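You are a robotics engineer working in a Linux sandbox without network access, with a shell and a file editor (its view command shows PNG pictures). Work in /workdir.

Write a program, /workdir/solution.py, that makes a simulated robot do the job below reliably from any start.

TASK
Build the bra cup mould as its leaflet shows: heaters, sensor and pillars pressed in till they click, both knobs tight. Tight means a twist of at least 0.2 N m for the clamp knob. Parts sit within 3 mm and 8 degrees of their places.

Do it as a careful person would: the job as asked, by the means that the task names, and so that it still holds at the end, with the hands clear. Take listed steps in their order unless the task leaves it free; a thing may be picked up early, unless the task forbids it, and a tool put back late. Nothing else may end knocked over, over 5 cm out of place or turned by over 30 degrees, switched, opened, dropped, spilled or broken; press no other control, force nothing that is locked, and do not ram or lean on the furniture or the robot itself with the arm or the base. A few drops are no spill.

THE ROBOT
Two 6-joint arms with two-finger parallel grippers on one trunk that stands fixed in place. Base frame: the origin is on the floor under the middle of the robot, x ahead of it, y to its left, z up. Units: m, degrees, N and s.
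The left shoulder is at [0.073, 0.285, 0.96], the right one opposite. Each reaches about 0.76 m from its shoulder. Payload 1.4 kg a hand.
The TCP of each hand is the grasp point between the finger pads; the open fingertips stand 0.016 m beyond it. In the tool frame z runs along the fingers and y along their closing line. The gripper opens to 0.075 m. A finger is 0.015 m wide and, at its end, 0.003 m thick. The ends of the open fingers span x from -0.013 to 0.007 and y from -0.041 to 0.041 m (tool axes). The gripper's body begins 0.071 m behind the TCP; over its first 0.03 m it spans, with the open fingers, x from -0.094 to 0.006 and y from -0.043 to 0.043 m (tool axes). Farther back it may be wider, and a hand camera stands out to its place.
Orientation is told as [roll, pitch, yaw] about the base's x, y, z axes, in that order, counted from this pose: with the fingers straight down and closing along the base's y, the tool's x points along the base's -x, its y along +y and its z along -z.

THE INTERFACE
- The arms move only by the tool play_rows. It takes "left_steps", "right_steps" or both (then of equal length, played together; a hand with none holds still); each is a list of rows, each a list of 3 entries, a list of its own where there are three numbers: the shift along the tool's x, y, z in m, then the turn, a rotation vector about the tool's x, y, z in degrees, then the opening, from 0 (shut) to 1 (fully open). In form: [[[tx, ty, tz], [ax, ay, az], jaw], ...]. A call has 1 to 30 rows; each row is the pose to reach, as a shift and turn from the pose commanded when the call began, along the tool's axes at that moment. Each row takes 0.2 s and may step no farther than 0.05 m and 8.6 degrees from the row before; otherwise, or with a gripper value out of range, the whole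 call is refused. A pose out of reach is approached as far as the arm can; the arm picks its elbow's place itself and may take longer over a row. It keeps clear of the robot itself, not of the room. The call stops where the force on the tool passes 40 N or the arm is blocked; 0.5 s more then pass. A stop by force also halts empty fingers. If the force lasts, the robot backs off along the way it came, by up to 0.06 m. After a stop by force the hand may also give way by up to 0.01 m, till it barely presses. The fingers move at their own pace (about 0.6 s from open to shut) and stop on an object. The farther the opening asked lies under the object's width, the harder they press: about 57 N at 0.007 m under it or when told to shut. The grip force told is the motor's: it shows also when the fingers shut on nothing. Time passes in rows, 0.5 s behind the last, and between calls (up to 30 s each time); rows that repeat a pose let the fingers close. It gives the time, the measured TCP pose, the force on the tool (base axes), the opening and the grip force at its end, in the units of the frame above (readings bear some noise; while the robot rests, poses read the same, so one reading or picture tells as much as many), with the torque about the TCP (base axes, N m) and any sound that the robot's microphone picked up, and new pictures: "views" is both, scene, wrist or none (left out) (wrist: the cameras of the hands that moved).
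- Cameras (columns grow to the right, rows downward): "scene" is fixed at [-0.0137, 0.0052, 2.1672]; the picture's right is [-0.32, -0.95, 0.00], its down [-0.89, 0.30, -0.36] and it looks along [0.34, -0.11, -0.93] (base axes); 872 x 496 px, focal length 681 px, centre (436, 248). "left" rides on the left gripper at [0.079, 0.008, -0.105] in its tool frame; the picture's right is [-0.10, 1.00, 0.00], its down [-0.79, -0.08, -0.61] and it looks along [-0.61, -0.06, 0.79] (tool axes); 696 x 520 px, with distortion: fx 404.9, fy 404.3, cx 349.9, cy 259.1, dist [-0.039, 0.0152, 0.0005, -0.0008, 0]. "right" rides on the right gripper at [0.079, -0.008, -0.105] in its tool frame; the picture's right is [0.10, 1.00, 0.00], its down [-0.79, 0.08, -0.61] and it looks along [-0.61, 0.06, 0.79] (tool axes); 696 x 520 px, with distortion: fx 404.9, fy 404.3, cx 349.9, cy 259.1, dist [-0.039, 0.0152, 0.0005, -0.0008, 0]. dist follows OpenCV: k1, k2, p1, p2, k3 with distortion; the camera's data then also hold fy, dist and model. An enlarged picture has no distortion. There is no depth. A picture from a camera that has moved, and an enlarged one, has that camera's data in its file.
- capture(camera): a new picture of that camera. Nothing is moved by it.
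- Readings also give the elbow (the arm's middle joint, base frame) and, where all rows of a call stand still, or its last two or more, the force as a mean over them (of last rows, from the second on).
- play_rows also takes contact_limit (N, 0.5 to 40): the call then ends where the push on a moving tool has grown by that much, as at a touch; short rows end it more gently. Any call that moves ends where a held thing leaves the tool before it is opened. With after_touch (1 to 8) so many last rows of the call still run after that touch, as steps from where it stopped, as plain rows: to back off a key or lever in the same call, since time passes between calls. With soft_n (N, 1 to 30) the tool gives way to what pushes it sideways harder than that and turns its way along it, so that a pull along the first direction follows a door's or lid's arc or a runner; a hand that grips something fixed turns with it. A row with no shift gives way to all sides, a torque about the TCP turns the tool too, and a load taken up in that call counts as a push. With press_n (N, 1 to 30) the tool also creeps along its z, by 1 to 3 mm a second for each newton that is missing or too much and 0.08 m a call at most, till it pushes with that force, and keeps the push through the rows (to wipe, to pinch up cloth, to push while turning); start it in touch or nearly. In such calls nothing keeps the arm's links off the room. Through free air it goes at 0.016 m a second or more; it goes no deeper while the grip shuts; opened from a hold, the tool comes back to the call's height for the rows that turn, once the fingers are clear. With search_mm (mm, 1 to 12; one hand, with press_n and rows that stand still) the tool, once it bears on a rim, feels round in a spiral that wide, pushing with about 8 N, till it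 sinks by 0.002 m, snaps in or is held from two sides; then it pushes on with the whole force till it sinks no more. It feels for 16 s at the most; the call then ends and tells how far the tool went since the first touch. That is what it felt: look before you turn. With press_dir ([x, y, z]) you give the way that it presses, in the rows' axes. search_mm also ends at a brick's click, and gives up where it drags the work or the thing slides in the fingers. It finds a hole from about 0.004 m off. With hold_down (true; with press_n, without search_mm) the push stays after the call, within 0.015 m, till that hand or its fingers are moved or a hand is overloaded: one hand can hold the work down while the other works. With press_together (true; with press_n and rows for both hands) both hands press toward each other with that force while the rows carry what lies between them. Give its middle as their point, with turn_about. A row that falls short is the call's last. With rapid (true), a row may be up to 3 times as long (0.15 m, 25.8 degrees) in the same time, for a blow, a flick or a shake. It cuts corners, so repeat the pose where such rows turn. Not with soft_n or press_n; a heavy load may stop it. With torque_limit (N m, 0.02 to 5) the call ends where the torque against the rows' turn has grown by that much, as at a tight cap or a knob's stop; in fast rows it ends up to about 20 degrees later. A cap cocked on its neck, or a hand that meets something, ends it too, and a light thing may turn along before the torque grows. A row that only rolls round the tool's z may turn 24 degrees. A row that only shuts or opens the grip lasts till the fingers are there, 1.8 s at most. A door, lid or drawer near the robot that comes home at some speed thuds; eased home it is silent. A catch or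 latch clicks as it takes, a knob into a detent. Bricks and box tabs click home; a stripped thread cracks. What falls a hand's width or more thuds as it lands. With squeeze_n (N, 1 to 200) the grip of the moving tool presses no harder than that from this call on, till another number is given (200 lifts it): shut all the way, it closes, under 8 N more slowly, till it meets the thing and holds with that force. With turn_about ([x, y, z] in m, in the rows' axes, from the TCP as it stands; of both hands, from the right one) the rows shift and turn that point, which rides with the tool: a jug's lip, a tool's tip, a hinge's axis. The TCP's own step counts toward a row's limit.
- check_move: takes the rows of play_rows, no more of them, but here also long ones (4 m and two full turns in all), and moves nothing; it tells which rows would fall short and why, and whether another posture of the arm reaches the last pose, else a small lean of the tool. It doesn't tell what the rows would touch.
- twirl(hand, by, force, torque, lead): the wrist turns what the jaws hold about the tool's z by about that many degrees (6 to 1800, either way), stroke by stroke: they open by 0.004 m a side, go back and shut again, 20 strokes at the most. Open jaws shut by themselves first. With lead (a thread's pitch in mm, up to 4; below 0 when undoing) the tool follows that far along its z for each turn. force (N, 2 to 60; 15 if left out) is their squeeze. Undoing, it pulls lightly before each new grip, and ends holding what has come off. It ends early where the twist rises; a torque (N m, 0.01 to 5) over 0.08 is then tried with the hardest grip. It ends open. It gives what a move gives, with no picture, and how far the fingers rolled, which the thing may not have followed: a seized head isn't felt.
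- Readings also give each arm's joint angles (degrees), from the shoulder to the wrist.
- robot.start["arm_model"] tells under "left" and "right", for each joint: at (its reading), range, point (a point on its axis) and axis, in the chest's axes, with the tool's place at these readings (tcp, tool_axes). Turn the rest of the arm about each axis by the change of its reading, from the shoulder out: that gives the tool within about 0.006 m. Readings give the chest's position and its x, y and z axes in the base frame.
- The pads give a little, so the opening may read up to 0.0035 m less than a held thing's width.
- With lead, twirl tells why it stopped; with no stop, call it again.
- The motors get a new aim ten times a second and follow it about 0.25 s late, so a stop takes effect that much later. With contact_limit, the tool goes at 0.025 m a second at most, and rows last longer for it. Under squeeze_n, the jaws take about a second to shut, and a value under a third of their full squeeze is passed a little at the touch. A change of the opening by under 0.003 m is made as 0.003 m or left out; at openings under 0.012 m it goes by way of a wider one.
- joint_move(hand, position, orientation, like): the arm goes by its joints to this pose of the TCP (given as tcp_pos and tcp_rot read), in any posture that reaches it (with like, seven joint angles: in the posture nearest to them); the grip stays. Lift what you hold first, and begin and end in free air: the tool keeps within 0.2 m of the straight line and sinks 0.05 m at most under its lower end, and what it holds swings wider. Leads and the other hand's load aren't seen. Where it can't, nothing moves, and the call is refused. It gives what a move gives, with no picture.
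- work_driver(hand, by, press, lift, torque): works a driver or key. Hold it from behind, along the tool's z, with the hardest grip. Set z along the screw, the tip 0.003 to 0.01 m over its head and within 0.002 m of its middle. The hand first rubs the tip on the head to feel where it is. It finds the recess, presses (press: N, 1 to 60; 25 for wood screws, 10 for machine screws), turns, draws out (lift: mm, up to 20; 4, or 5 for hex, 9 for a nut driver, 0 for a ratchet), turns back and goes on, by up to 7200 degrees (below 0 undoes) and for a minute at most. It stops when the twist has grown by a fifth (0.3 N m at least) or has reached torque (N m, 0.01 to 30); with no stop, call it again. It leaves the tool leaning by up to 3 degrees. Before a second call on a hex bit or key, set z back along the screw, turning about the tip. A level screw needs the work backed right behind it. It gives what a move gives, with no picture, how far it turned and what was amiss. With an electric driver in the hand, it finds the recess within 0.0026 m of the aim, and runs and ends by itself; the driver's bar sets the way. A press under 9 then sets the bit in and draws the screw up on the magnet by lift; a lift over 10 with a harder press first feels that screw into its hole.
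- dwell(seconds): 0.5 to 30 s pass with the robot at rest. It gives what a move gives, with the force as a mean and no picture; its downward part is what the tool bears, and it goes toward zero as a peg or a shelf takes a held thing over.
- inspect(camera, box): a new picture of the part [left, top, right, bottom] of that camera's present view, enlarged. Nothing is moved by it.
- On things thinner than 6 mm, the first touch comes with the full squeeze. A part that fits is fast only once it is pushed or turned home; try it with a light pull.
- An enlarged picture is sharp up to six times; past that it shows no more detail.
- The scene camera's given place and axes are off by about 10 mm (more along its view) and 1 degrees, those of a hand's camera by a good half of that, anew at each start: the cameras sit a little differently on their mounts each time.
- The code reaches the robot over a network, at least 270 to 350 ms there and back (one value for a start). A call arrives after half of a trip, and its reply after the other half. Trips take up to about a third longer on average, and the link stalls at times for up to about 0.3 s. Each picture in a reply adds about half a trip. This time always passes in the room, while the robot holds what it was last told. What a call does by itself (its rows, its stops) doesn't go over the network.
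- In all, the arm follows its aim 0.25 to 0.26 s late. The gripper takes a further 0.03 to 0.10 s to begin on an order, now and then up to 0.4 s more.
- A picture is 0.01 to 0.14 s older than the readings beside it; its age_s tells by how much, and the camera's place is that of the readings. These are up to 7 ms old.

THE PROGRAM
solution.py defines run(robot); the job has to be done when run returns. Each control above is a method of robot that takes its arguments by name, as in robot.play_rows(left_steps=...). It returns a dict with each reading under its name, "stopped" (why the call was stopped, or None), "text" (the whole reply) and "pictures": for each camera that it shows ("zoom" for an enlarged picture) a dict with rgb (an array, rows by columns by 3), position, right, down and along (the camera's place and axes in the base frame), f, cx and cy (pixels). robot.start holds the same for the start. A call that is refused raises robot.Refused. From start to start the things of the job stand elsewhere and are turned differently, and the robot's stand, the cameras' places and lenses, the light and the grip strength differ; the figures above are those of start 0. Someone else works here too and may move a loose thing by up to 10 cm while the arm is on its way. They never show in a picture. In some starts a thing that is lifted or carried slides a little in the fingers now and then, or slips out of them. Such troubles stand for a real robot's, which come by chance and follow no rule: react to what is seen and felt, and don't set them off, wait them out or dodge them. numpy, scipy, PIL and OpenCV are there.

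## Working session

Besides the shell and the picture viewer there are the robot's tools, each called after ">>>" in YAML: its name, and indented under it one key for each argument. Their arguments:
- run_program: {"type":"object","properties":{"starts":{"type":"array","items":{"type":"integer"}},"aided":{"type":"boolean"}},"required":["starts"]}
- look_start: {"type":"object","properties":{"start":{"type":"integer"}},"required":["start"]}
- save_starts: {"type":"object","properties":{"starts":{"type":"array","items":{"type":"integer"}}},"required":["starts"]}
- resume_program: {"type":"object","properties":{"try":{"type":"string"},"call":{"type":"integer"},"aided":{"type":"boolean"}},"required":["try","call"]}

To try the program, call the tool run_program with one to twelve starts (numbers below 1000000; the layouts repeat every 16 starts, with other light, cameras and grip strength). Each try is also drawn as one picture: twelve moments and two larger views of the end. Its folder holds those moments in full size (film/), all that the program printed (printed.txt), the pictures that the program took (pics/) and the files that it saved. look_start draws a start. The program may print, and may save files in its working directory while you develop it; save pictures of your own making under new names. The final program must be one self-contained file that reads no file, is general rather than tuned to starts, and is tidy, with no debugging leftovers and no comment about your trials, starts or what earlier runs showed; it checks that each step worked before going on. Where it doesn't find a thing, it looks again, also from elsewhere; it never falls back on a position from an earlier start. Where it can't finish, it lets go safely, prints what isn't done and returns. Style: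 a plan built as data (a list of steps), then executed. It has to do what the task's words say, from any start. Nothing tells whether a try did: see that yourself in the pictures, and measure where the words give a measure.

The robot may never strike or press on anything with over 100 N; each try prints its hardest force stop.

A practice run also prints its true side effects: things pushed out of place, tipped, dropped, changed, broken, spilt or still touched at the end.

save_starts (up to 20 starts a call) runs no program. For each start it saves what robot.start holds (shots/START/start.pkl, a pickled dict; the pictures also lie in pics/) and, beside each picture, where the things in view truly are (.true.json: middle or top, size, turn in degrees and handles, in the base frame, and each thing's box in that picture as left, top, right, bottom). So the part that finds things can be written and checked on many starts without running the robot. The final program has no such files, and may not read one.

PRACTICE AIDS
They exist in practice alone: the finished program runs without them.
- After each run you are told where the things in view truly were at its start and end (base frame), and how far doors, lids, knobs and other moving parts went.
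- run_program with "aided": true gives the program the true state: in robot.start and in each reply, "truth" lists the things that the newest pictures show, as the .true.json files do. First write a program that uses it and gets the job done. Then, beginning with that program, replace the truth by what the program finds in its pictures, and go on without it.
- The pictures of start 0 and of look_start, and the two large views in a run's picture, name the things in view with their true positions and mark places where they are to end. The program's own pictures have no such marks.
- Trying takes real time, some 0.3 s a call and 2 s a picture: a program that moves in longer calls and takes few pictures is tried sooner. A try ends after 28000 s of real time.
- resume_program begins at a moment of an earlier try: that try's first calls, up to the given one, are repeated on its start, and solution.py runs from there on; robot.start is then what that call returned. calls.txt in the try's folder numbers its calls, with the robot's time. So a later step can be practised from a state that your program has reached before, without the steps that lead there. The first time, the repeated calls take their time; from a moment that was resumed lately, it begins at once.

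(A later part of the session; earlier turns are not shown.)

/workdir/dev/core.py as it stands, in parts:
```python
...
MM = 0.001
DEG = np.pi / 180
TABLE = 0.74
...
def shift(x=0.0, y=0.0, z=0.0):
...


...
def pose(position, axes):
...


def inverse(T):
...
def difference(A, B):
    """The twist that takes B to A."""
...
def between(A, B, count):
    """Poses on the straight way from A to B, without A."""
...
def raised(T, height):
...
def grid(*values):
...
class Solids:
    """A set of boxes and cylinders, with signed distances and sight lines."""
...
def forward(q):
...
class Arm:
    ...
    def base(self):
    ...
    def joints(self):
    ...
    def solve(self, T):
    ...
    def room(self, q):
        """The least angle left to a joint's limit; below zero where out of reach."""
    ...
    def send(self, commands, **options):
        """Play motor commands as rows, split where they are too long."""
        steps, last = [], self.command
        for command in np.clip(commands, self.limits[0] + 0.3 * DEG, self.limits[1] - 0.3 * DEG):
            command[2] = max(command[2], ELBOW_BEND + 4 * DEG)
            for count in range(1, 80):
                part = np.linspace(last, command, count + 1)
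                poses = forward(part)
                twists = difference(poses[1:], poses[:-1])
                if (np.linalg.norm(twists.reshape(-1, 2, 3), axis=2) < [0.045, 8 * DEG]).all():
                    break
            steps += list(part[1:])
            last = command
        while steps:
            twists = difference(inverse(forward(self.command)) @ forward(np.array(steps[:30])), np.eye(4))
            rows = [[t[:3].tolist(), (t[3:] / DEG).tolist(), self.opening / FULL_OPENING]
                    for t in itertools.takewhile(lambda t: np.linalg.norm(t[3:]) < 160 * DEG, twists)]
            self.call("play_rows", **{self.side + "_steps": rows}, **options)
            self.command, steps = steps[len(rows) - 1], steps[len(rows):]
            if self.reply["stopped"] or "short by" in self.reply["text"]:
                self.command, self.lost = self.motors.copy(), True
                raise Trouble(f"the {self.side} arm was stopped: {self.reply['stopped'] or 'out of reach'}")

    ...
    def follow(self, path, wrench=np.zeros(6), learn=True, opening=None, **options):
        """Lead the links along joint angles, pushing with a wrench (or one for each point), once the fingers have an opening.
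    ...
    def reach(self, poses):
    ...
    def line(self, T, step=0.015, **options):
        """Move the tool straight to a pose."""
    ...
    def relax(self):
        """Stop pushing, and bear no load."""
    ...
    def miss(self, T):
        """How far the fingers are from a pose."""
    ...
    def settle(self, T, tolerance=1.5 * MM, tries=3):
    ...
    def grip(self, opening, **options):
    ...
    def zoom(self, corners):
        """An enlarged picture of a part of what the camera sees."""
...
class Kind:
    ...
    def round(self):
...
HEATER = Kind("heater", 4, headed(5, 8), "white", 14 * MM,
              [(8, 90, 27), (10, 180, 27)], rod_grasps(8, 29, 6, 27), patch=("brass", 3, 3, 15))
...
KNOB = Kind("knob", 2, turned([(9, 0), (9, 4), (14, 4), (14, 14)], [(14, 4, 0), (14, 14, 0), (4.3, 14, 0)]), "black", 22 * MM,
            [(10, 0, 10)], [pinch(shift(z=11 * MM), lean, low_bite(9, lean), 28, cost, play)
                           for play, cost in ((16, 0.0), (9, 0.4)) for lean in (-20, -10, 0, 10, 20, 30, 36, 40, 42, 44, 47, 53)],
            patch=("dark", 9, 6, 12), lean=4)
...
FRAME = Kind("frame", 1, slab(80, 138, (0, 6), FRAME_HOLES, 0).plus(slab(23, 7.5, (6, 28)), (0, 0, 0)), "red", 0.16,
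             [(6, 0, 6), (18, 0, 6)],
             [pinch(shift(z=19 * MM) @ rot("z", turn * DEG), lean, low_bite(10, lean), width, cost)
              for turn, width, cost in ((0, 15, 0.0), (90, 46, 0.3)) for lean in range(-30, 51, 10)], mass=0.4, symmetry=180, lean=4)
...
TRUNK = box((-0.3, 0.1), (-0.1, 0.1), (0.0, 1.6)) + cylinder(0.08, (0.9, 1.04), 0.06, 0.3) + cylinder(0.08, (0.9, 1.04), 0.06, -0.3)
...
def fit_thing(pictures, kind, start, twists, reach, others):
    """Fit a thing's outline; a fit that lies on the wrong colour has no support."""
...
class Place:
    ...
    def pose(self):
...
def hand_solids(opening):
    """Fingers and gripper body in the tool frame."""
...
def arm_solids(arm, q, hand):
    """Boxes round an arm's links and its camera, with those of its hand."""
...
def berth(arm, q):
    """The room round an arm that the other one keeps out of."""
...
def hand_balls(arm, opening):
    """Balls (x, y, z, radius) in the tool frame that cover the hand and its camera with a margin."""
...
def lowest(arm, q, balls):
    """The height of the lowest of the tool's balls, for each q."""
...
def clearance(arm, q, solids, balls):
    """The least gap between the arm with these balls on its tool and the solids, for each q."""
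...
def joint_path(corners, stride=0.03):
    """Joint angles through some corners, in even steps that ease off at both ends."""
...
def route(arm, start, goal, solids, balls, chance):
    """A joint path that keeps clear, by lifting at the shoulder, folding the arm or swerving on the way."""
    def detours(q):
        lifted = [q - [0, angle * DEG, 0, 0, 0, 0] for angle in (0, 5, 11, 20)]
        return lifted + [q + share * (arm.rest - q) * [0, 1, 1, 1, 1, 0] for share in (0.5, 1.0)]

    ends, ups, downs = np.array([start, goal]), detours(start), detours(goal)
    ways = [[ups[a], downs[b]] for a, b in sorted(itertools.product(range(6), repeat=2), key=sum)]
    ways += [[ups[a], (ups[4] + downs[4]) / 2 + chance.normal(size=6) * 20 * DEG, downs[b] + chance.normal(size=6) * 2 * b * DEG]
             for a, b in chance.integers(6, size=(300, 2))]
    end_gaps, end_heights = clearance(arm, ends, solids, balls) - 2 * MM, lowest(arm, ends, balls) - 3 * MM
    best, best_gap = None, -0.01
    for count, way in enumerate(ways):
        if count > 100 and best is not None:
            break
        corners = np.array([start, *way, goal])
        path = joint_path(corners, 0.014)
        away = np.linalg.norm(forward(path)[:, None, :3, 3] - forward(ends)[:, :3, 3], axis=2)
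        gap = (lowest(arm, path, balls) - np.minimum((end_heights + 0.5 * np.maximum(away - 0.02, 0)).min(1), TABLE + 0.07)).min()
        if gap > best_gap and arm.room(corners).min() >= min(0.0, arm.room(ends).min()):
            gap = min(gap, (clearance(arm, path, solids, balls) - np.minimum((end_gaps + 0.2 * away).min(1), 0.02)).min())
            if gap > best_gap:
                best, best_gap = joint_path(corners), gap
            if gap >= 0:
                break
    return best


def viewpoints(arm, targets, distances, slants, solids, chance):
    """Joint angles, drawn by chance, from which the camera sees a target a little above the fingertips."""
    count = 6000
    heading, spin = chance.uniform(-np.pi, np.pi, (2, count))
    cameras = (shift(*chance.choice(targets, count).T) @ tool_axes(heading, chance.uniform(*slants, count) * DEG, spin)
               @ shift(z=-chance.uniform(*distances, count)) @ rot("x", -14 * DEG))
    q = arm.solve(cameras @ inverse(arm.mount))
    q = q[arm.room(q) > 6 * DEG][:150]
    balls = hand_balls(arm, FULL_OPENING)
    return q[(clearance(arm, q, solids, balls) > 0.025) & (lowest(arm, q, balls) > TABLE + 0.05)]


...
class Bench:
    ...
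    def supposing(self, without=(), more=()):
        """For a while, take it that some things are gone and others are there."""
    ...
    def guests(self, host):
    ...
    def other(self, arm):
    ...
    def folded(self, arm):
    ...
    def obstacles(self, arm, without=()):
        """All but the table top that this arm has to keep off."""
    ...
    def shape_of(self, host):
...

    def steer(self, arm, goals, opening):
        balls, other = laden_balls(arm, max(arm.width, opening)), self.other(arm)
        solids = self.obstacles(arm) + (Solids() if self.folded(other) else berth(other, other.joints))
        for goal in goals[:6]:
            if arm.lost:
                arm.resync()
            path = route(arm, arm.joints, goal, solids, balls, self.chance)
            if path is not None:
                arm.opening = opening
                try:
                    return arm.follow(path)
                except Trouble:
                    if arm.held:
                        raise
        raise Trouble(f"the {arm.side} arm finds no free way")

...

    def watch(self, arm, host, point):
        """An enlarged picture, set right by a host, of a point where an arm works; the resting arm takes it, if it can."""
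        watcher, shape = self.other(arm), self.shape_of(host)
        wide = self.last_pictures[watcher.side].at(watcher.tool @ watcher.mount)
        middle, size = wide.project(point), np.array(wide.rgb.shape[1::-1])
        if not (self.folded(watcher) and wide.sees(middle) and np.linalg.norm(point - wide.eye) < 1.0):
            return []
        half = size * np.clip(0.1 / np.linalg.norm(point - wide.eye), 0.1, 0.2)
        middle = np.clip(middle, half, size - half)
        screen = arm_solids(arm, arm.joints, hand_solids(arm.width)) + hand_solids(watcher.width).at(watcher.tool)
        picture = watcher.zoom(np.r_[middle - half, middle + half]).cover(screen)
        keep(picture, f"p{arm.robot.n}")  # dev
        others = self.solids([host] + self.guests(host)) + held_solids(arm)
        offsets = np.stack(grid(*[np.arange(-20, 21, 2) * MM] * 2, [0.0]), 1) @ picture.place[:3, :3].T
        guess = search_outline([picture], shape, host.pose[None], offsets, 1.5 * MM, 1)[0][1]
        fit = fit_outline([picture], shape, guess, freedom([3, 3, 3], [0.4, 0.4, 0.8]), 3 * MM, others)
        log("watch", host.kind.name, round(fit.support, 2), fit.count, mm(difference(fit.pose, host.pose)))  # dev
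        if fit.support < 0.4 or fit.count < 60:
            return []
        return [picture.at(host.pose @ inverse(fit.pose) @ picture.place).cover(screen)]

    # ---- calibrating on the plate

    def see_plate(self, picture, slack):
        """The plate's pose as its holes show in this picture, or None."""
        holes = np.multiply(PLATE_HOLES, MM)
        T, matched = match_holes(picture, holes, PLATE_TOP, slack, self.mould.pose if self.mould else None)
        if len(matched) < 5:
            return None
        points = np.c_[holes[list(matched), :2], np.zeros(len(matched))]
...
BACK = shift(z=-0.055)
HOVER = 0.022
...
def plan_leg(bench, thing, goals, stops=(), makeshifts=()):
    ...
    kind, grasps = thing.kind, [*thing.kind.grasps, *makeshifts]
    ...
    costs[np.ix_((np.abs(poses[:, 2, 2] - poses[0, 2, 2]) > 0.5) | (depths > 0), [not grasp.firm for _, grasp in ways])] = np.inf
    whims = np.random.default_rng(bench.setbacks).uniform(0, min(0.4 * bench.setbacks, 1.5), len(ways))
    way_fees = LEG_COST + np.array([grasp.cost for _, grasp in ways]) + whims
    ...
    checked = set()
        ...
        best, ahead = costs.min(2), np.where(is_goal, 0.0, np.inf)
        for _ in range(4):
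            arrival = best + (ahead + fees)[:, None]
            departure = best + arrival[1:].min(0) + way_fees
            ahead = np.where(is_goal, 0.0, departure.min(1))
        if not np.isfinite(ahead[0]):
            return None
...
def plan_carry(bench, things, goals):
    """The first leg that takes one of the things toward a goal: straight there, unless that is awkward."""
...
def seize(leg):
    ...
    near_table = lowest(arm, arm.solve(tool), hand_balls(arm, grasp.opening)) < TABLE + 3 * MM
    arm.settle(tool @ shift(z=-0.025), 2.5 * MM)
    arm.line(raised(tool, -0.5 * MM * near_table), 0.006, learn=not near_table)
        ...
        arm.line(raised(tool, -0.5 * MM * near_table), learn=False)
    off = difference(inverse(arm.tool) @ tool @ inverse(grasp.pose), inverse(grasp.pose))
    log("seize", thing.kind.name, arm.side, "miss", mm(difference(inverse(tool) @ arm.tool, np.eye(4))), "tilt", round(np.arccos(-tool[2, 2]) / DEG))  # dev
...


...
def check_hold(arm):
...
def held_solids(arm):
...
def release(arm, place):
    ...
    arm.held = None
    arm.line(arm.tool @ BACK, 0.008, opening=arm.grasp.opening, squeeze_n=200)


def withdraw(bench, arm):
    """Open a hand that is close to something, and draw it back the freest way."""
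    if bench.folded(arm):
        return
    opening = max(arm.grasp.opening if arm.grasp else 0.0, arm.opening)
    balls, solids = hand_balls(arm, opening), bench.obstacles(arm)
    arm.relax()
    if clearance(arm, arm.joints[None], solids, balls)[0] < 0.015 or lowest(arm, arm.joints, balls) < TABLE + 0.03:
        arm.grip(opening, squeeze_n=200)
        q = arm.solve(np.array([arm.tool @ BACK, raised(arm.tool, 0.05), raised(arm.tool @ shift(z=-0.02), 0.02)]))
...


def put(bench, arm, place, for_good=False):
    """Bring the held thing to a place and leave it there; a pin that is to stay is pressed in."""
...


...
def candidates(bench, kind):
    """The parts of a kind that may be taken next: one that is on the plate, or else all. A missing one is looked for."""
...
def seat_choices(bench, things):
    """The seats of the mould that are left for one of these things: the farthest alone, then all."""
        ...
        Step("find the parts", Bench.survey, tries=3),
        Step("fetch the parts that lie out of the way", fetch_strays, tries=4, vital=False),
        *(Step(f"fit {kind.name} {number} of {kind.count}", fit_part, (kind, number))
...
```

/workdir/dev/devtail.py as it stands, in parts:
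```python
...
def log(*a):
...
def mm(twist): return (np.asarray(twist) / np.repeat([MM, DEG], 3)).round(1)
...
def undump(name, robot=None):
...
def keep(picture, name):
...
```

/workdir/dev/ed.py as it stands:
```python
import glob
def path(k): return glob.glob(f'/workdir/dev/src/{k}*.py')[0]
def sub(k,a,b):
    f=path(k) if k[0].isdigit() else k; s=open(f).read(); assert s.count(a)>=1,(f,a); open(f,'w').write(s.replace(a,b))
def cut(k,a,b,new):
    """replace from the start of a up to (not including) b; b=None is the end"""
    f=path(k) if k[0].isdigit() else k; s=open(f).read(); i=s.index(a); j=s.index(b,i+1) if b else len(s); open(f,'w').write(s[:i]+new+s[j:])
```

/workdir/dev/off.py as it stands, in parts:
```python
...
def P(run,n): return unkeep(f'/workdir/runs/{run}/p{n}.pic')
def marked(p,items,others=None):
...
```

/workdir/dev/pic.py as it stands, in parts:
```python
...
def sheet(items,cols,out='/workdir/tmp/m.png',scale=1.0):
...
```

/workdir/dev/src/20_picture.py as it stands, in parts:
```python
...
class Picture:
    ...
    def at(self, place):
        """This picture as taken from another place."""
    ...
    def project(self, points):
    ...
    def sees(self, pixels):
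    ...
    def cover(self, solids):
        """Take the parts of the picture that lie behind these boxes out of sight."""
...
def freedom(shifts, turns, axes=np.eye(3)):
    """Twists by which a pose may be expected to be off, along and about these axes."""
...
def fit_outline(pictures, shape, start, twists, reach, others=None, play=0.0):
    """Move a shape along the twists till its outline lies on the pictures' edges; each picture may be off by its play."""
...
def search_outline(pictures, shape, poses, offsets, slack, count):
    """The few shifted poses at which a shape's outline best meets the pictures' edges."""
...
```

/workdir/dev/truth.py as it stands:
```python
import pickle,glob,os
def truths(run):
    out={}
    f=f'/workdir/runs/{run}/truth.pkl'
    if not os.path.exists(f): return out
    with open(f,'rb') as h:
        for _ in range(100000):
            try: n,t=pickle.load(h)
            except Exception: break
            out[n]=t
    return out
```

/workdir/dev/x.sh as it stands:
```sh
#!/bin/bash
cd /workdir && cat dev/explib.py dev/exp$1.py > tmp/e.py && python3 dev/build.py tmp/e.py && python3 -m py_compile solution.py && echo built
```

View /workdir/tmp/m.png

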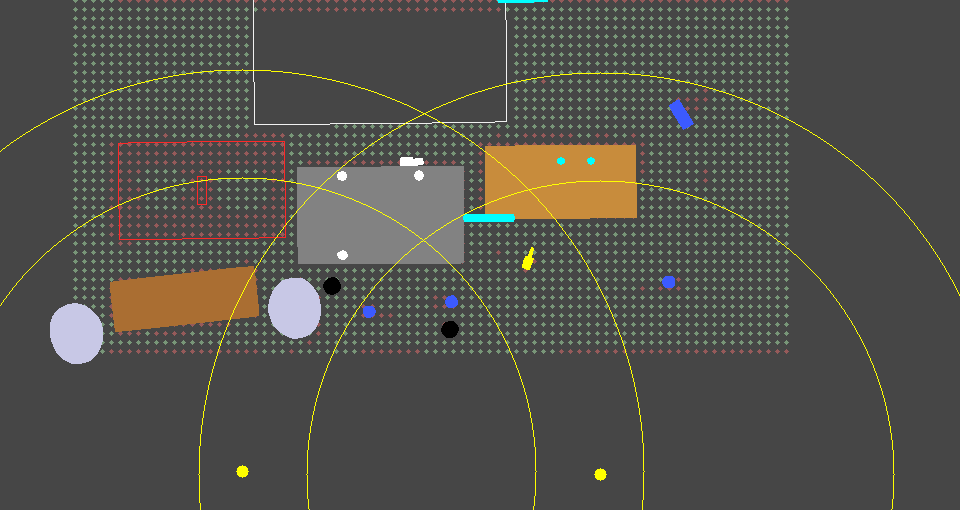

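```bash
cd /workdir; cat > tmp/tt.py <<'E'
import sys; sys.path[:0]=['/workdir/dev']
from truth import *
T=truths(sys.argv[1]); last=None
for k in sorted(T):
    f=[(t['centre'],t['yaw'],t['tilt']) for t in T[k] if sys.argv[2] in t['name']]
    if int(sys.argv[3])<=k<=int(sys.argv[4]) and f and f!=last: print('  truth',k,*f); last=f
E
g(){ python3 dev/seg.py 047_start$1 $2 $3 120 | grep -v "capture\|inspect"; python3 tmp/tt.py 047_start$1 $4 $2 $5; echo; }; g 13 357 367 sensor 400; g 13 110 118 heater 125; g 3 114 122 heater 130
```

```text
recheck sensor 0.62 0.66 65 1.0 -1 3.5 0.4 0.1 -0.1 7.7
plan sensor 10.5 71 0r41:1.1 32r41:0.0 32r12:0.6 1r12:1.3
 #358 r n10 p0.6546 -0.3887 0.8258 F-5.6 0.8 1.2 w0.0483 g0.0 
recheck sensor 0.56 0.68 86 1.0 2.6 -1.5 2 0.1 -0.1 -7.4
plan sensor 10.2 70 0r39:1.0 32r39:0.0 32r12:0.6 1r12:1.3
 #360 r n3 p0.6478 -0.3887 0.8163 F6.2 0.8 -0.9 w0.0523 g0.1 
recheck sensor 0.53 0.71 84 1.0 0.5 -0.2 -1 0.4 -0.2 1.7
 #362 r n2 p0.664 -0.3978 0.7924 F-6.6 1.2 -0.5 w0.0523 g0.1 
 #363 r n1 p0.661 -0.3994 0.7917 F-0.6 0.7 -0.4 w0.0523 g0.1 
 #364 r n1 p0.6624 -0.3984 0.7946 F7.0 -0.6 -0.2 w0.0523 g0.1 
 #365 r n4 p0.676 -0.4011 0.7902 F-5.4 0.7 4.2 w0.0523 g0.0 
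 #366 r n2 p0.672 -0.4002 0.781 F2.7 -0.3 7.1 w0.0523 g0.0 
seize sensor right miss -2.5 2.7 -9.4 -0.3 0.4 -0.1 tilt 29
TROUBLE 366 fit sensor 1 of 1 : the hand does not get to the sensor @ fit_part>move>carry>seize
 #367 r n1 p0.6678 -0.3991 0.7773 F5.3 -0.8 0.4 w0.0523 g0.2 
  truth 357 ([0.676, -0.402, 0.746], -30.0, 90)

recheck heater 0.81 0.81 92 1.0 -0.4 -0.5 0 0 -0 -3.4
 #111 r n6 p0.5133 -0.5649 0.8176 F-3.1 1.4 -0.3 w0.0322 g0.1 
recheck heater 0.68 0.6 104 1.0 -0 -0.1 -0.1 0 -0 -0 
 #113 r n2 p0.5136 -0.5666 0.7897 F0.7 -0.9 1.1 w0.0322 g0.1 
 #114 r n1 p0.5111 -0.5689 0.7876 F-0.8 0.6 0.0 w0.0322 g0.1 
 #115 r n1 p0.5123 -0.5683 0.7878 F-3.2 1.4 0.9 w0.0322 g0.0 
 #116 r n5 p0.5128 -0.5694 0.7635 F-0.1 0.3 0.4 w0.0322 g0.0 
seize heater right miss -1 -0 0.6 0.3 -0 0.1 tilt 0
 #117 r n1 p0.5147 -0.5699 0.7624 F0.2 -0.7 1.2 w0.0 g39.7 
TROUBLE 117 fit heater 1 of 4 : the fingers missed the heater @ fit_part>move>carry>seize
 #118 r n1 p0.5148 -0.5699 0.7635 F-2.4 1.4 -0.8 w0.0 g39.0 
  truth 110 ([0.343, -0.444, 0.748], -104.0, 90) ([0.309, -0.107, 0.748], -39.0, 90) ([0.51, -0.56, 0.748], 134.0, 90) ([0.324, -0.243, 0.748], 158.0, 90)
  truth 122 ([0.343, -0.444, 0.748], -104.0, 90) ([0.309, -0.107, 0.748], -39.0, 90) ([0.415, -0.519, 0.748], 102.0, 90) ([0.324, -0.243, 0.748], 158.0, 90)

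 #114 r n30 p0.6193 -0.3688 0.9356 F-3.8 0.5 -0.8 w0.075 g0.1 
 #115 r n7 p0.6553 -0.3981 0.8611 F-1.9 -0.6 0.8 w0.075 g0.0 
recheck heater 0.7 0.7 97 1.0 -0.5 1.9 -2.1 -0.2 0.3 -1.4
 #117 r n15 p0.6854 -0.4489 0.8157 F2.6 0.3 0.5 w0.0418 g0.1 
recheck heater 0.64 0.76 142 1.0 0.1 -0.6 -1.7 -0.3 0.3 0.2
 #119 r n3 p0.7073 -0.4466 0.7956 F-6.0 1.5 1.3 w0.0418 g0.1 
 #120 r n5 p0.7253 -0.446 0.7781 F-6.5 1.0 1.4 w0.0418 g0.0 
seize heater right miss -0.4 -0.3 -1.8 -0.1 0 0 tilt 46
 #121 r n1 p0.7307 -0.4469 0.7824 F0.0 0.0 1.7 w0.0 g43.0 
TROUBLE 121 fetch the parts that lie out of the way : the fingers missed the heater @ fetch_strays>move_aside>move>carry
 #122 r n1 p0.7308 -0.4472 0.784 F-3.9 0.6 0.9 w0.0 g43.2 
  truth 116 ([0.373, -0.077, 0.748], 149.0, 90) ([0.733, -0.447, 0.748], 133.0, 90) ([0.675, -0.323, 0.748], 5.0, 90)
  truth 126 ([0.373, -0.077, 0.748], 149.0, 90) ([0.741, -0.442, 0.748], 99.0, 90) ([0.675, -0.323, 0.748], 5.0, 90)
```

```bash
cd /workdir; python3 - <<'E'
import sys; sys.path[:0]=['dev']
from ed import *
# routes
cut('50','    ends, ups, downs = np.array','def viewpoints(','''    ends, ups, downs = np.array([start, goal]), detours(start), detours(goal)
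    pairs = sorted(itertools.product(range(6), repeat=2), key=sum)
    ways = [[ups[a], downs[b]] for a, b in pairs] + [[ups[a], arm.rest, downs[b]] for a, b in pairs[:10]]
    ways += [[ups[a], (ups[k] + downs[k]) / 2 + chance.normal(size=6) * (8 + 3 * k) * DEG, downs[b] + chance.normal(size=6) * 2 * b * DEG]
             for a, b, k in chance.integers([6, 6, 5], size=(400, 3)) // np.repeat([[2, 2, 1], [1, 1, 1]], 200, 0)]
    end_gaps, end_heights = clearance(arm, ends, solids, balls) - 2 * MM, lowest(arm, ends, balls) - 3 * MM
    best, best_merit = None, -np.inf
    for count, way in enumerate(ways):
        handicap = count * 0.1 * MM
        if best_merit >= -handicap or count > 100 and best is not None:
            break
        corners = np.array([start, *way, goal])
        path = joint_path(corners, 0.014)
        away = np.linalg.norm(forward(path)[:, None, :3, 3] - forward(ends)[:, :3, 3], axis=2)
        spare = (lowest(arm, path, balls) - np.minimum((end_heights + 0.5 * np.maximum(away - 0.02, 0)).min(1), TABLE + 0.07)).min()
        if spare > max(best_merit + handicap, -0.01) and arm.room(corners).min() >= min(0.0, arm.room(ends).min()):
            gaps = clearance(arm, path, solids, balls)
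            least, ample = ((gaps - np.minimum((end_gaps + slope * away).min(1), 0.02)).min() for slope in (0.2, 0.45))
            if least > -0.01 and min(spare, ample, 0.0) - handicap > best_merit:
                best, best_merit = joint_path(corners), min(spare, ample, 0.0) - handicap
    return best


''')
sub('60','''    def steer(self, arm, goals, opening):
        balls, other''','''    def back_off(self, arm, opening):
        """Where an empty hand, or its fingers on their way to an opening, would be close to something, draw it away."""
        solids, present = self.obstacles(arm), hand_balls(arm, arm.opening)
        sweep = np.vstack([present, hand_balls(arm, (arm.opening + opening) / 2), hand_balls(arm, opening)])
        if clearance(arm, arm.joints[None], solids, sweep)[0] < 0.01 or lowest(arm, arm.joints, sweep) < TABLE + 0.015:
            ends = [raised(arm.tool @ shift(z=-back * MM), up * MM) for back, up in ((0, 50), (30, 30), (55, 0), (15, 15))]
            paths = [path for end in ends if arm.room(path := arm.solve(between(arm.tool, end, 5))).min() > 0]
            merits = [np.sum(np.minimum(clearance(arm, path, solids, sweep), 0.01) + 3 * np.minimum(clearance(arm, path, solids, present), 0.004))
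                      for path in paths]
            if paths:
                with contextlib.suppress(Trouble):
                    arm.follow(paths[np.argmax(merits)])

    def steer(self, arm, goals, opening):
        if abs(opening - arm.opening) > 5 * MM:
            self.back_off(arm, opening)
        balls, other''')
cut('80','def withdraw(','def put(','''def withdraw(bench, arm):
    """Open a hand that is close to something, and draw it back."""
    if not bench.folded(arm):
        arm.relax()
        arm.grip(max(arm.grasp.opening if arm.grasp else 0.0, arm.opening), squeeze_n=200)
        bench.back_off(arm, arm.opening)


''')
sub('80','''    arm.line(arm.tool @ BACK, 0.008, opening=arm.grasp.opening, squeeze_n=200)
''','''    path = arm.solve(between(arm.tool, arm.tool @ BACK, 7))
    with contextlib.suppress(Trouble):
        arm.follow(np.r_[[arm.joints], path[np.cumprod(arm.room(path) > -0.5 * DEG) > 0]], opening=arm.grasp.opening, squeeze_n=200)
''')
cut('80','    arm.settle(tool @ shift(z=-0.025)','    off = difference(inverse(arm.tool)','''    goal = raised(tool, -0.5 * MM * near_table)
    arm.settle(tool @ shift(z=-0.025), 2.5 * MM)
    arm.line(goal, 0.006, learn=not near_table)
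    for tolerance in (2 * MM, 4 * MM, 4 * MM):
        if arm.miss(tool) > tolerance:
            arm.line(goal, learn=arm.miss(tool) > 4 * MM)
''')
sub('80','''    for _ in range(4):
        arm.line(goal, 0.006)
        check_hold(arm)
        if goal[2, 3] - arm.tool[2, 3] < 0.6 * HOVER:
''','''    for count in range(4):
        with contextlib.suppress(Trouble):
            arm.line(goal, 0.006)
        check_hold(arm)
        if goal[2, 3] - arm.tool[2, 3] < 0.6 * HOVER or count > 1 and not host:
''')
sub('70','''    whims = np.random''','''    turns = np.linalg.norm(tools[..., :3, :3] - tools[:1, :, :1, :3, :3], axis=(3, 4))
    costs += np.tile(2 * turns * np.array([[not grasp.firm] for grasp in grasps]), (1, 2, 1))
    whims = np.random''')
sub('90','fetch_strays, tries=4','fetch_strays, tries=8')
# watcher
cut('60','    def watch(','    # ---- calibrating','''    def watch(self, arm, host, point, others=None):
        """An enlarged picture, set right by a host, of a point where an arm works; the resting arm takes it, if it can."""
        watcher = self.other(arm)
        wide = self.last_pictures[watcher.side].at(watcher.tool @ watcher.mount)
        middle, size = wide.project(point), np.array(wide.rgb.shape[1::-1])
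        if not (self.folded(watcher) and wide.sees(middle) and np.linalg.norm(point - wide.eye) < 1.0):
            return []
        half = size * np.clip(0.1 / np.linalg.norm(point - wide.eye), 0.1, 0.2)
        middle = np.clip(middle, half, size - half)
        screen = arm_solids(arm, arm.joints, hand_solids(arm.width)) + hand_solids(watcher.width).at(watcher.tool)
        picture = watcher.zoom(np.r_[middle - half, middle + half]).cover(screen)
        keep(picture, f"p{arm.robot.n}")  # dev
        return self.set_right(picture, host, held_solids(arm) + (others or Solids()))

    def set_right(self, picture, host, others):
        """The picture with its camera placed so that a host shows where it is known to be; none, where it does not show."""
        shape, others = self.shape_of(host), self.solids([host] + self.guests(host)) + others
        offsets = np.stack(grid(*[np.arange(-20, 21, 2) * MM] * 2, [0.0]), 1) @ picture.place[:3, :3].T
        guess = search_outline([picture], shape, host.pose[None], offsets, 1.5 * MM, 1)[0][1]
        fit = fit_outline([picture], shape, guess, freedom([3, 3, 3], [0.4, 0.4, 0.8]), 3 * MM, others)
        log("watch", host.kind.name, round(fit.support, 2), fit.count, mm(difference(fit.pose, host.pose)))  # dev
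        if fit.support < 0.4 or fit.count < 60:
            return []
        return [picture.at(host.pose @ inverse(fit.pose) @ picture.place).cover(picture.screen)]

''')
E
dev/x.sh 20; sed -n '/^def search_outline/,/^def match/p' dev/src/20_picture.py | head -75; grep -n "def at\b" -A8 dev/src/20_picture.py; grep -n "def cover" -A8 dev/src/20_picture.py; cat > tmp/t8.py <<'E'
import sys,time; sys.path[:0]=['/workdir/dev']
from off import *
B=undump('/workdir/runs/047_start7/end293.pkl')
R,L=B.arms
things=candidates(B,HEATER)
leg=next(filter(None,(plan_carry(B,things,g) for g in seat_choices(B,things))))
tool=leg.thing.pose@leg.spin@leg.grasp.pose; q=leg.arm.reach(tool@BACK)
for k in range(4):
    t=time.time(); p=route(L,L.joints,q,B.obstacles(L),hand_balls(L,.075),B.chance); print(None if p is None else len(p),time.time()-t)
E
python3 tmp/t8.py
```

```text
2741 lines
built
def search_outline(pictures, shape, poses, offsets, slack, count):
    """The few shifted poses at which a shape's outline best meets the pictures' edges."""
    scores = sum(outline_scores(picture, shape, poses, offsets, slack) for picture in pictures)
    return [(scores[k].max(), shift(*offsets[scores[k].argmax()]) @ poses[k]) for k in np.argsort(-scores.max(1))[:count]]


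def dark_holes(picture, height):
    """Middles (as complex numbers) and diameters of the round dark spots on a level plane."""
    grey = cv2.GaussianBlur(picture.rgb.max(2), (0, 0), 0.7)
    middles, sizes = [], []
    for level in np.geomspace(14, 130, 9):
        for contour in cv2.findContours((grey < level).astype(np.uint8), cv2.RETR_LIST, cv2.CHAIN_APPROX_NONE)[0]:
            if not 10 <= len(contour) <= 500 or cv2.contourArea(contour, True) > 0:
                continue
            rim = (picture.on_level(contour[:, 0].astype(float), height)[:, :2] / MM).astype(np.float32)
            (x, y), (short, long), _ = cv2.fitEllipse(rim)
            if 3 < short and long < min(40, 1.5 * short) and cv2.contourArea(rim) > 0.72 * short * long:
                middle = complex(x, y) * MM
                size = (short + long) / 2 * MM + picture.pixel_size(np.array([x * MM, y * MM, height]))
                twins = [k for k, m in enumerate(middles) if abs(m - middle) < 3 * MM]
                if twins:
                    middles[twins[0]], sizes[twins[0]] = middle, size
                else:
                    middles.append(middle), sizes.append(size)
    return np.array(middles), np.array(sizes)


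def match_holes(picture, pattern, height, slack, near=None):
32:    def at(self, place):
33-        """This picture as taken from another place."""
34-        return Picture(self.rgb, self.f, self.centre, place, self.table_tone)
35-
36-    @property
37-    @lru_cache(maxsize=5)
38-    def tone(self):
39-        return cv2.GaussianBlur(np.log(self.rgb.astype(np.float32) + 25), (0, 0), 0.8)
40-
89:    def cover(self, solids):
90-        """Take the parts of the picture that lie behind these boxes out of sight."""
91-        self.screen += solids
92-        for T, half in zip(solids.poses, solids.halves):
93-            corners = apply(T, np.stack(grid(*[np.linspace(-h, h, 5) for h in half]), 1))
94-            corners = corners[(corners - self.eye) @ self.place[:3, 2] > 0.02]
95-            if len(corners):
96-                cv2.fillConvexPoly(self.clear, cv2.convexHull(self.project(corners).astype(np.int32)), 0)
97-        return self
None 14.619601249694824
40 2.7596960067749023
23 2.3934810161590576
23 3.822385311126709
```

```bash
cd /workdir; cat >> tmp/t8.py <<'E'
balls=hand_balls(L,.075); path=joint_path(np.array([L.joints,q]),0.03)
for n,S in dict(all=B.obstacles(L),berth=berth(R,R.rest),things=B.solids(),trunk=TRUNK).items(): print(n,(clearance(L,path,S,balls)*1e3).round())
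print((lowest(L,np.r_[[L.joints],path],balls)*1e3).round()); print((L.base@forward(path))[:,:3,3].round(3).T)
E
sed -i 's/for k in range(4)/for k in range(0)/' tmp/t8.py; python3 tmp/t8.py
```

```text
all [29. 30. 30. 30. 30. 28. 24. 20. 15. 11.  6.  4.  3.  2.  4.  7. 10. 14. 17. 21. 22.]
berth [30. 30. 30. 30. 30. 30. 27. 26. 24. 23. 22. 22. 22. 23. 24. 25. 25. 25. 25. 25. 25.]
things [29. 30. 30. 30. 30. 28. 24. 20. 15. 11.  6.  4.  3.  2.  4.  7. 10. 14. 17. 21. 25.]
trunk [30. 30. 30. 30. 30. 30. 30. 30. 30. 30. 30. 30. 30. 30. 30. 30. 30. 30. 30. 27. 22.]
[822. 818. 815. 813. 811. 804. 796. 788. 781. 774. 768. 763. 759. 757. 757. 758. 759. 762. 764. 767. 771. 774.]
[[ 0.31  0.3   0.3   0.3   0.29  0.29  0.28  0.28  0.28  0.28  0.27  0.27  0.27  0.27  0.27  0.27  0.27  0.27  0.27  0.27  0.27]
 [-0.23 -0.23 -0.23 -0.23 -0.24 -0.24 -0.24 -0.24 -0.24 -0.25 -0.25 -0.25 -0.25 -0.26 -0.26 -0.26 -0.26 -0.26 -0.26 -0.26 -0.26]
 [ 0.86  0.86  0.85  0.85  0.84  0.83  0.83  0.82  0.81  0.81  0.8   0.8   0.79  0.79  0.79  0.79  0.79  0.79  0.79  0.79  0.79]]
```

```bash
cd /workdir; cat > tmp/t8.py <<'E'
import sys,time,re,os; sys.path[:0]=['/workdir/dev']
from off import *
from truth import truths
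ims=[]
for s in (1,5,6,7,10):
    run=f'047_start{s}'; T=truths(run)
    for n in sorted(int(re.findall(r'aim(\d+)',f)[0]) for f in glob.glob(f'runs/{run}/aim*.pkl')):
        B=undump(f'runs/{run}/aim{n}.pkl'); arm,place=B.aim
        if arm.held.kind is not KNOB: continue
        fr=next(t for t in B.things if t.kind is FRAME); p=P(run,n+2)
        logs=[]; solution.log=lambda *a: logs.append(a)
        with B.supposing([fr]): ps=B.set_right(p,B.mould,fr.solids+held_solids(arm))
        tz=[t['centre'][2] for t in T[n+1] if 'frame' in t['name']]
        if not ps: print(s,n,logs[0][2:4],'none'); continue
        fits=[fit_thing(ps,FRAME,raised(fr.pose,h*MM),freedom([.7,.7,3],[2,2,.3]),3*MM,B.solids([fr])+held_solids(arm)) for h in (0,5,10)]
        f=max(fits,key=lambda f:f.support)
        print(s,n,logs[0][2:4],[round(x.support,2) for x in fits],f.count,mm(difference(f.pose,fr.pose)),'true',round((tz[0]-.821)*1000))
        with B.supposing([fr]): ims.append((f'{s}:{n}',marked(ps[0],[(B.shape_of(B.mould),B.mould.pose)],fr.solids)))
sheet(ims[:6],3,scale=.75)
E
python3 tmp/t8.py
```

```text
1 781 (np.float64(0.55), 245) [np.float64(0.79), np.float64(0.07), np.float64(0.08)] 461 [-0.6  0.5 -2.4  0.3 -0.2  0.1] true 0
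5 1017 (np.float64(0.67), 369) [np.float64(0.83), np.float64(0.21), np.float64(0.05)] 484 [-0.9  1.1 -0.2  0.  -1.7 -0. ] true 0
5 1028 (np.float64(0.63), 395) [np.float64(0.82), np.float64(0.2), np.float64(0.06)] 487 [-0.9  1.1 -0.2 -0.  -1.7 -0. ] true 0
6 855 (np.float64(0.26), 413) noneTraceback (most recent call last):
  File "/workdir/tmp/t8.py", line 10, in <module>
    fr=next(t for t in B.things if t.kind is FRAME); p=P(run,n+2)
                                                       ~^^^^^^^^^
  File "/workdir/dev/off.py", line 8, in P
    def P(run,n): return unkeep(f'/workdir/runs/{run}/p{n}.pic')
                         ~~~~~~^^^^^^^^^^^^^^^^^^^^^^^^^^^^^^^^^
  File "/workdir/solution.py", line 2665, in unkeep
    j, f, c, place, screen, *tone = undump(name)
                                    ~~~~~~^^^^^^
  File "/workdir/solution.py", line 2659, in undump
    return U(open(name, 'rb')).load()
             ~~~~^^^^^^^^^^^^
FileNotFoundError: [Errno 2] No such file or directory: '/workdir/runs/047_start7/p155.pic'
```

View /workdir/tmp/m.png

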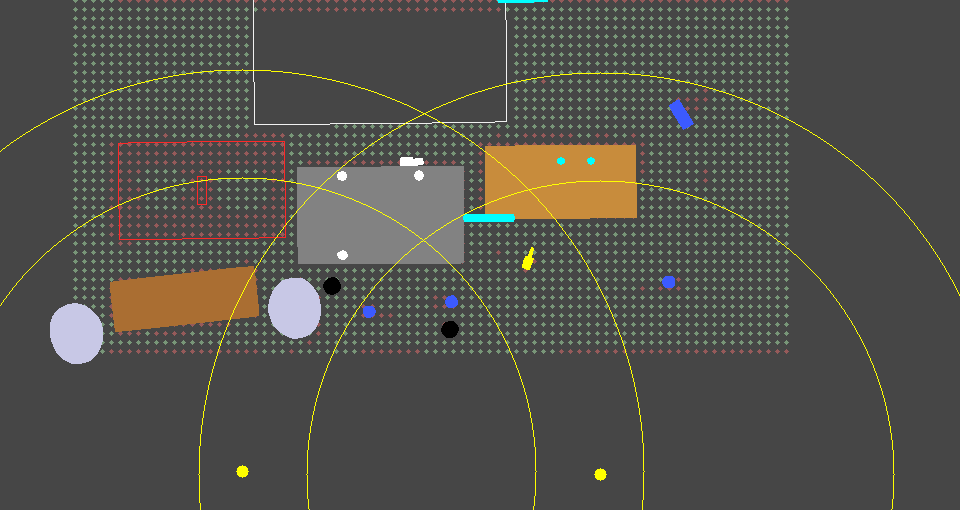

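```bash
cd /workdir; sed -i 's/if arm.held.kind is not KNOB: continue/if arm.held.kind is not KNOB or n<700: continue/; s/for s in (1,5,6,7,10)/for s in (6,7,10)/; s/if not ps: print(s,n,logs\[0\]\[2:4\],.none.); continue/if not ps: print(s,n,logs[0][2:],"none"); ims.append((n,p.rgb)); continue/' tmp/t8.py; python3 tmp/t8.py | sed 's/np.float64//g'
```

```text
6 855 ((0.26), 413, array([ 3.9, -0.5,  6. , -0.1,  0.2, -0.8])) none
7 920 ((0.24), 876, array([-1.5, -1.2,  9.9,  0.1,  0.2,  0.1])) none
10 757 ((0.67), 333) [(0.78), (0.32), (0.11)] 448 [-1.4 -0.  -0.6  0.6  0.  -0.6] true 1
10 767 ((0.24), 915, array([-4. , -1.2,  9.9,  0.1,  0.8,  0. ])) noneTraceback (most recent call last):
  File "/workdir/tmp/t8.py", line 19, in <module>
    sheet(ims[:6],3,scale=.75)
    ~~~~~^^^^^^^^^^^^^^^^^^^^^
  File "/workdir/dev/pic.py", line 6, in sheet
    im=np.ascontiguousarray(cv2.resize(im,None,fx=scale,fy=scale,interpolation=cv2.INTER_AREA)); cv2.putText(im,name,(3,14),0,0.45,(255,255,0),1); ims.append(im)
                                                                                                 ~~~~~~~~~~~^^^^^^^^^^^^^^^^^^^^^^^^^^^^^^^^^^^^^
cv2.error: OpenCV(4.12.0) :-1: error: (-5:Bad argument) in function 'putText'
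> Overload resolution failed:
>  - Can't convert object to 'str' for 'text'
>  - Can't convert object to 'str' for 'text'
```

View /workdir/tmp/m.png

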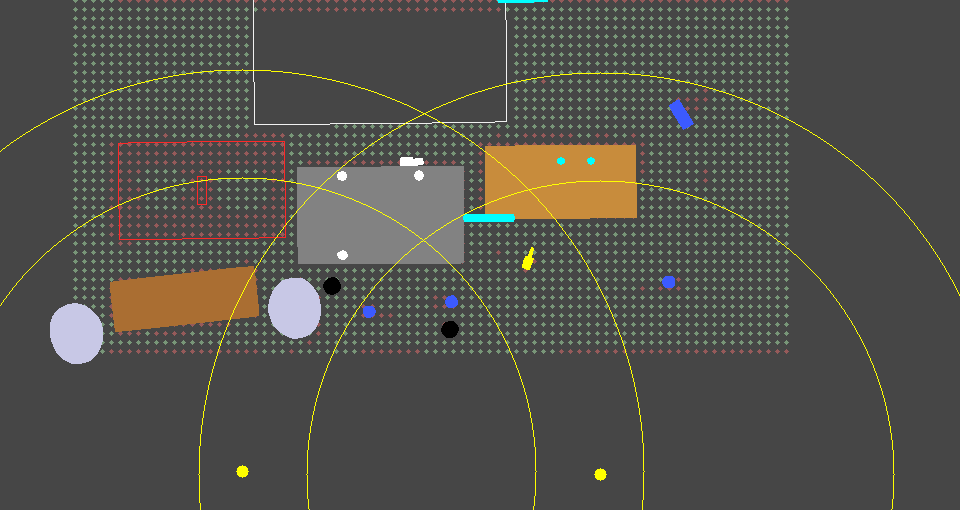

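```bash
cd /workdir; grep -h "left the tool\|thud" runs/04[4567]*/log.txt | grep '^   #' | grep -v "w0.0 g[3-9]\.\|stroke" | sed 's/play_rows //; s/; the commanded.*//' | cut -c1-170 | head -30; grep -c "" /dev/null; for r in runs/04[67]*; do grep -H "TROUBLE.*\(left the tool\|slipped\)" $r/log.txt | grep -v tighten | sed 's/runs.//; s/.log.txt:TROUBLE//; s/: the.*@//' ; done | cut -c1-150
```

```text
   #225 t632.0 l n15 p[0.5329, 0.0823, 0.8188] F[1.5, -0.5, -1.8] w0.0 g38.2 stopped in row 11 (left hand): the held thing left the tool
   #552 t1253.5 r n7 p[0.5287, -0.4349, 0.8644] F[-1.5, 0.5, -1.3] w0.0 g40.1 stopped in row 7 (right hand): the held thing left the tool
   #923 t2028.1 r n19 p[0.5162, -0.0694, 0.8489] F[2.1, 0.6, 1.6] w0.001 g0.3 stopped in row 16 (right hand): the held thing left the tool
   #969 t2149.8 r n24 p[0.5206, -0.0689, 0.836] F[1.5, -0.1, 1.4] w0.0003 g0.1 stopped in row 16 (right hand): the held thing left the tool
   #983 t2177.0 r n11 p[0.5115, -0.0685, 0.8533] F[0.5, -1.5, 0.2] w0.0 g40.4 stopped in row 5 (right hand): the held thing left the tool
   #1007 t2244.9 r n24 p[0.5205, -0.0718, 0.8351] F[0.4, -0.6, -0.4] w0.0029 g0.1 stopped in row 17 (right hand): the held thing left the tool
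   #943 t1941.9 r n14 p[0.5622, -0.3865, 0.8484] F[-2.1, 0.4, 0.4] w0.0 g44.5 stopped in row 5 (right hand): the held thing left the tool
   #650 t1463.8 l n4 p[0.5755, 0.3766, 0.8164] F[-0.5, 0.1, -0.9] w0.0 g41.3 stopped in row 4 (left hand): the held thing left the tool
   #905 t1998.5 r n8 p[0.5213, -0.0292, 0.8415] F[0.8, -0.4, 0.7] w0.0 g41.8 stopped in row 4 (right hand): the held thing left the tool
   #918 t2023.9 r n8 p[0.5198, -0.0369, 0.84] F[-0.3, -0.9, -0.2] w0.0 g41.1 stopped in row 5 (right hand): the held thing left the tool
   #930 t2046.6 r n16 p[0.5135, -0.0216, 0.8401] F[2.7, 0.8, 1.2] w0.0 g41.3 stopped in row 14 (right hand): the held thing left the tool
   #948 t2084.4 r n16 p[0.521, -0.028, 0.841] F[-0.2, -0.1, -0.3] w0.0 g41.6 stopped in row 16 (right hand): the held thing left the tool
   #717 t1991.5 l n4 p[0.5078, 0.2584, 0.8186] F[0.1, 0.4, -0.8] w0.0 g38.2 stopped in row 4 (left hand): the held thing left the tool
   #918 t2430.0 r n22 p[0.4997, -0.0309, 0.8471] F[0.4, 1.5, 1.2] w0.0 g36.2 stopped in row 22 (right hand): the held thing left the tool
   #933 t2467.3 r n21 p[0.4976, -0.0351, 0.8473] F[-0.6, 0.4, 0.5] w0.0 g39.4 stopped in row 12 (right hand): the held thing left the tool
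   #130 t441.4 r n30 p[0.5158, -0.1958, 1.0292] F[2.6, 0.8, 1.1] w0.0053 g0.0 heard: thud | stopped in row 20 (right hand): the held thing left the tool
0
046_start1 225 fit heater 1 of 4  recover>free_hands>set_down>put>bring>travel>steer>follow>send
046_start13 552 fit pillar 4 of 4  fit_part>move>carry>lift>line>follow>send
046_start2 943 fit spring 4 of 4  fit_part>move>carry>put>bring>travel>steer>follow>send
046_start6 650 fit frame 1 of 1  fit_part>move>carry>lift>line>follow>send
047_start10 717 fit frame 1 of 1  fit_part>move>carry>lift>line>follow>send
047_start8 130 fetch the parts that lie out of the way  fetch_strays>move_aside>move>carry>put>bring>travel>steer>follow>send
```

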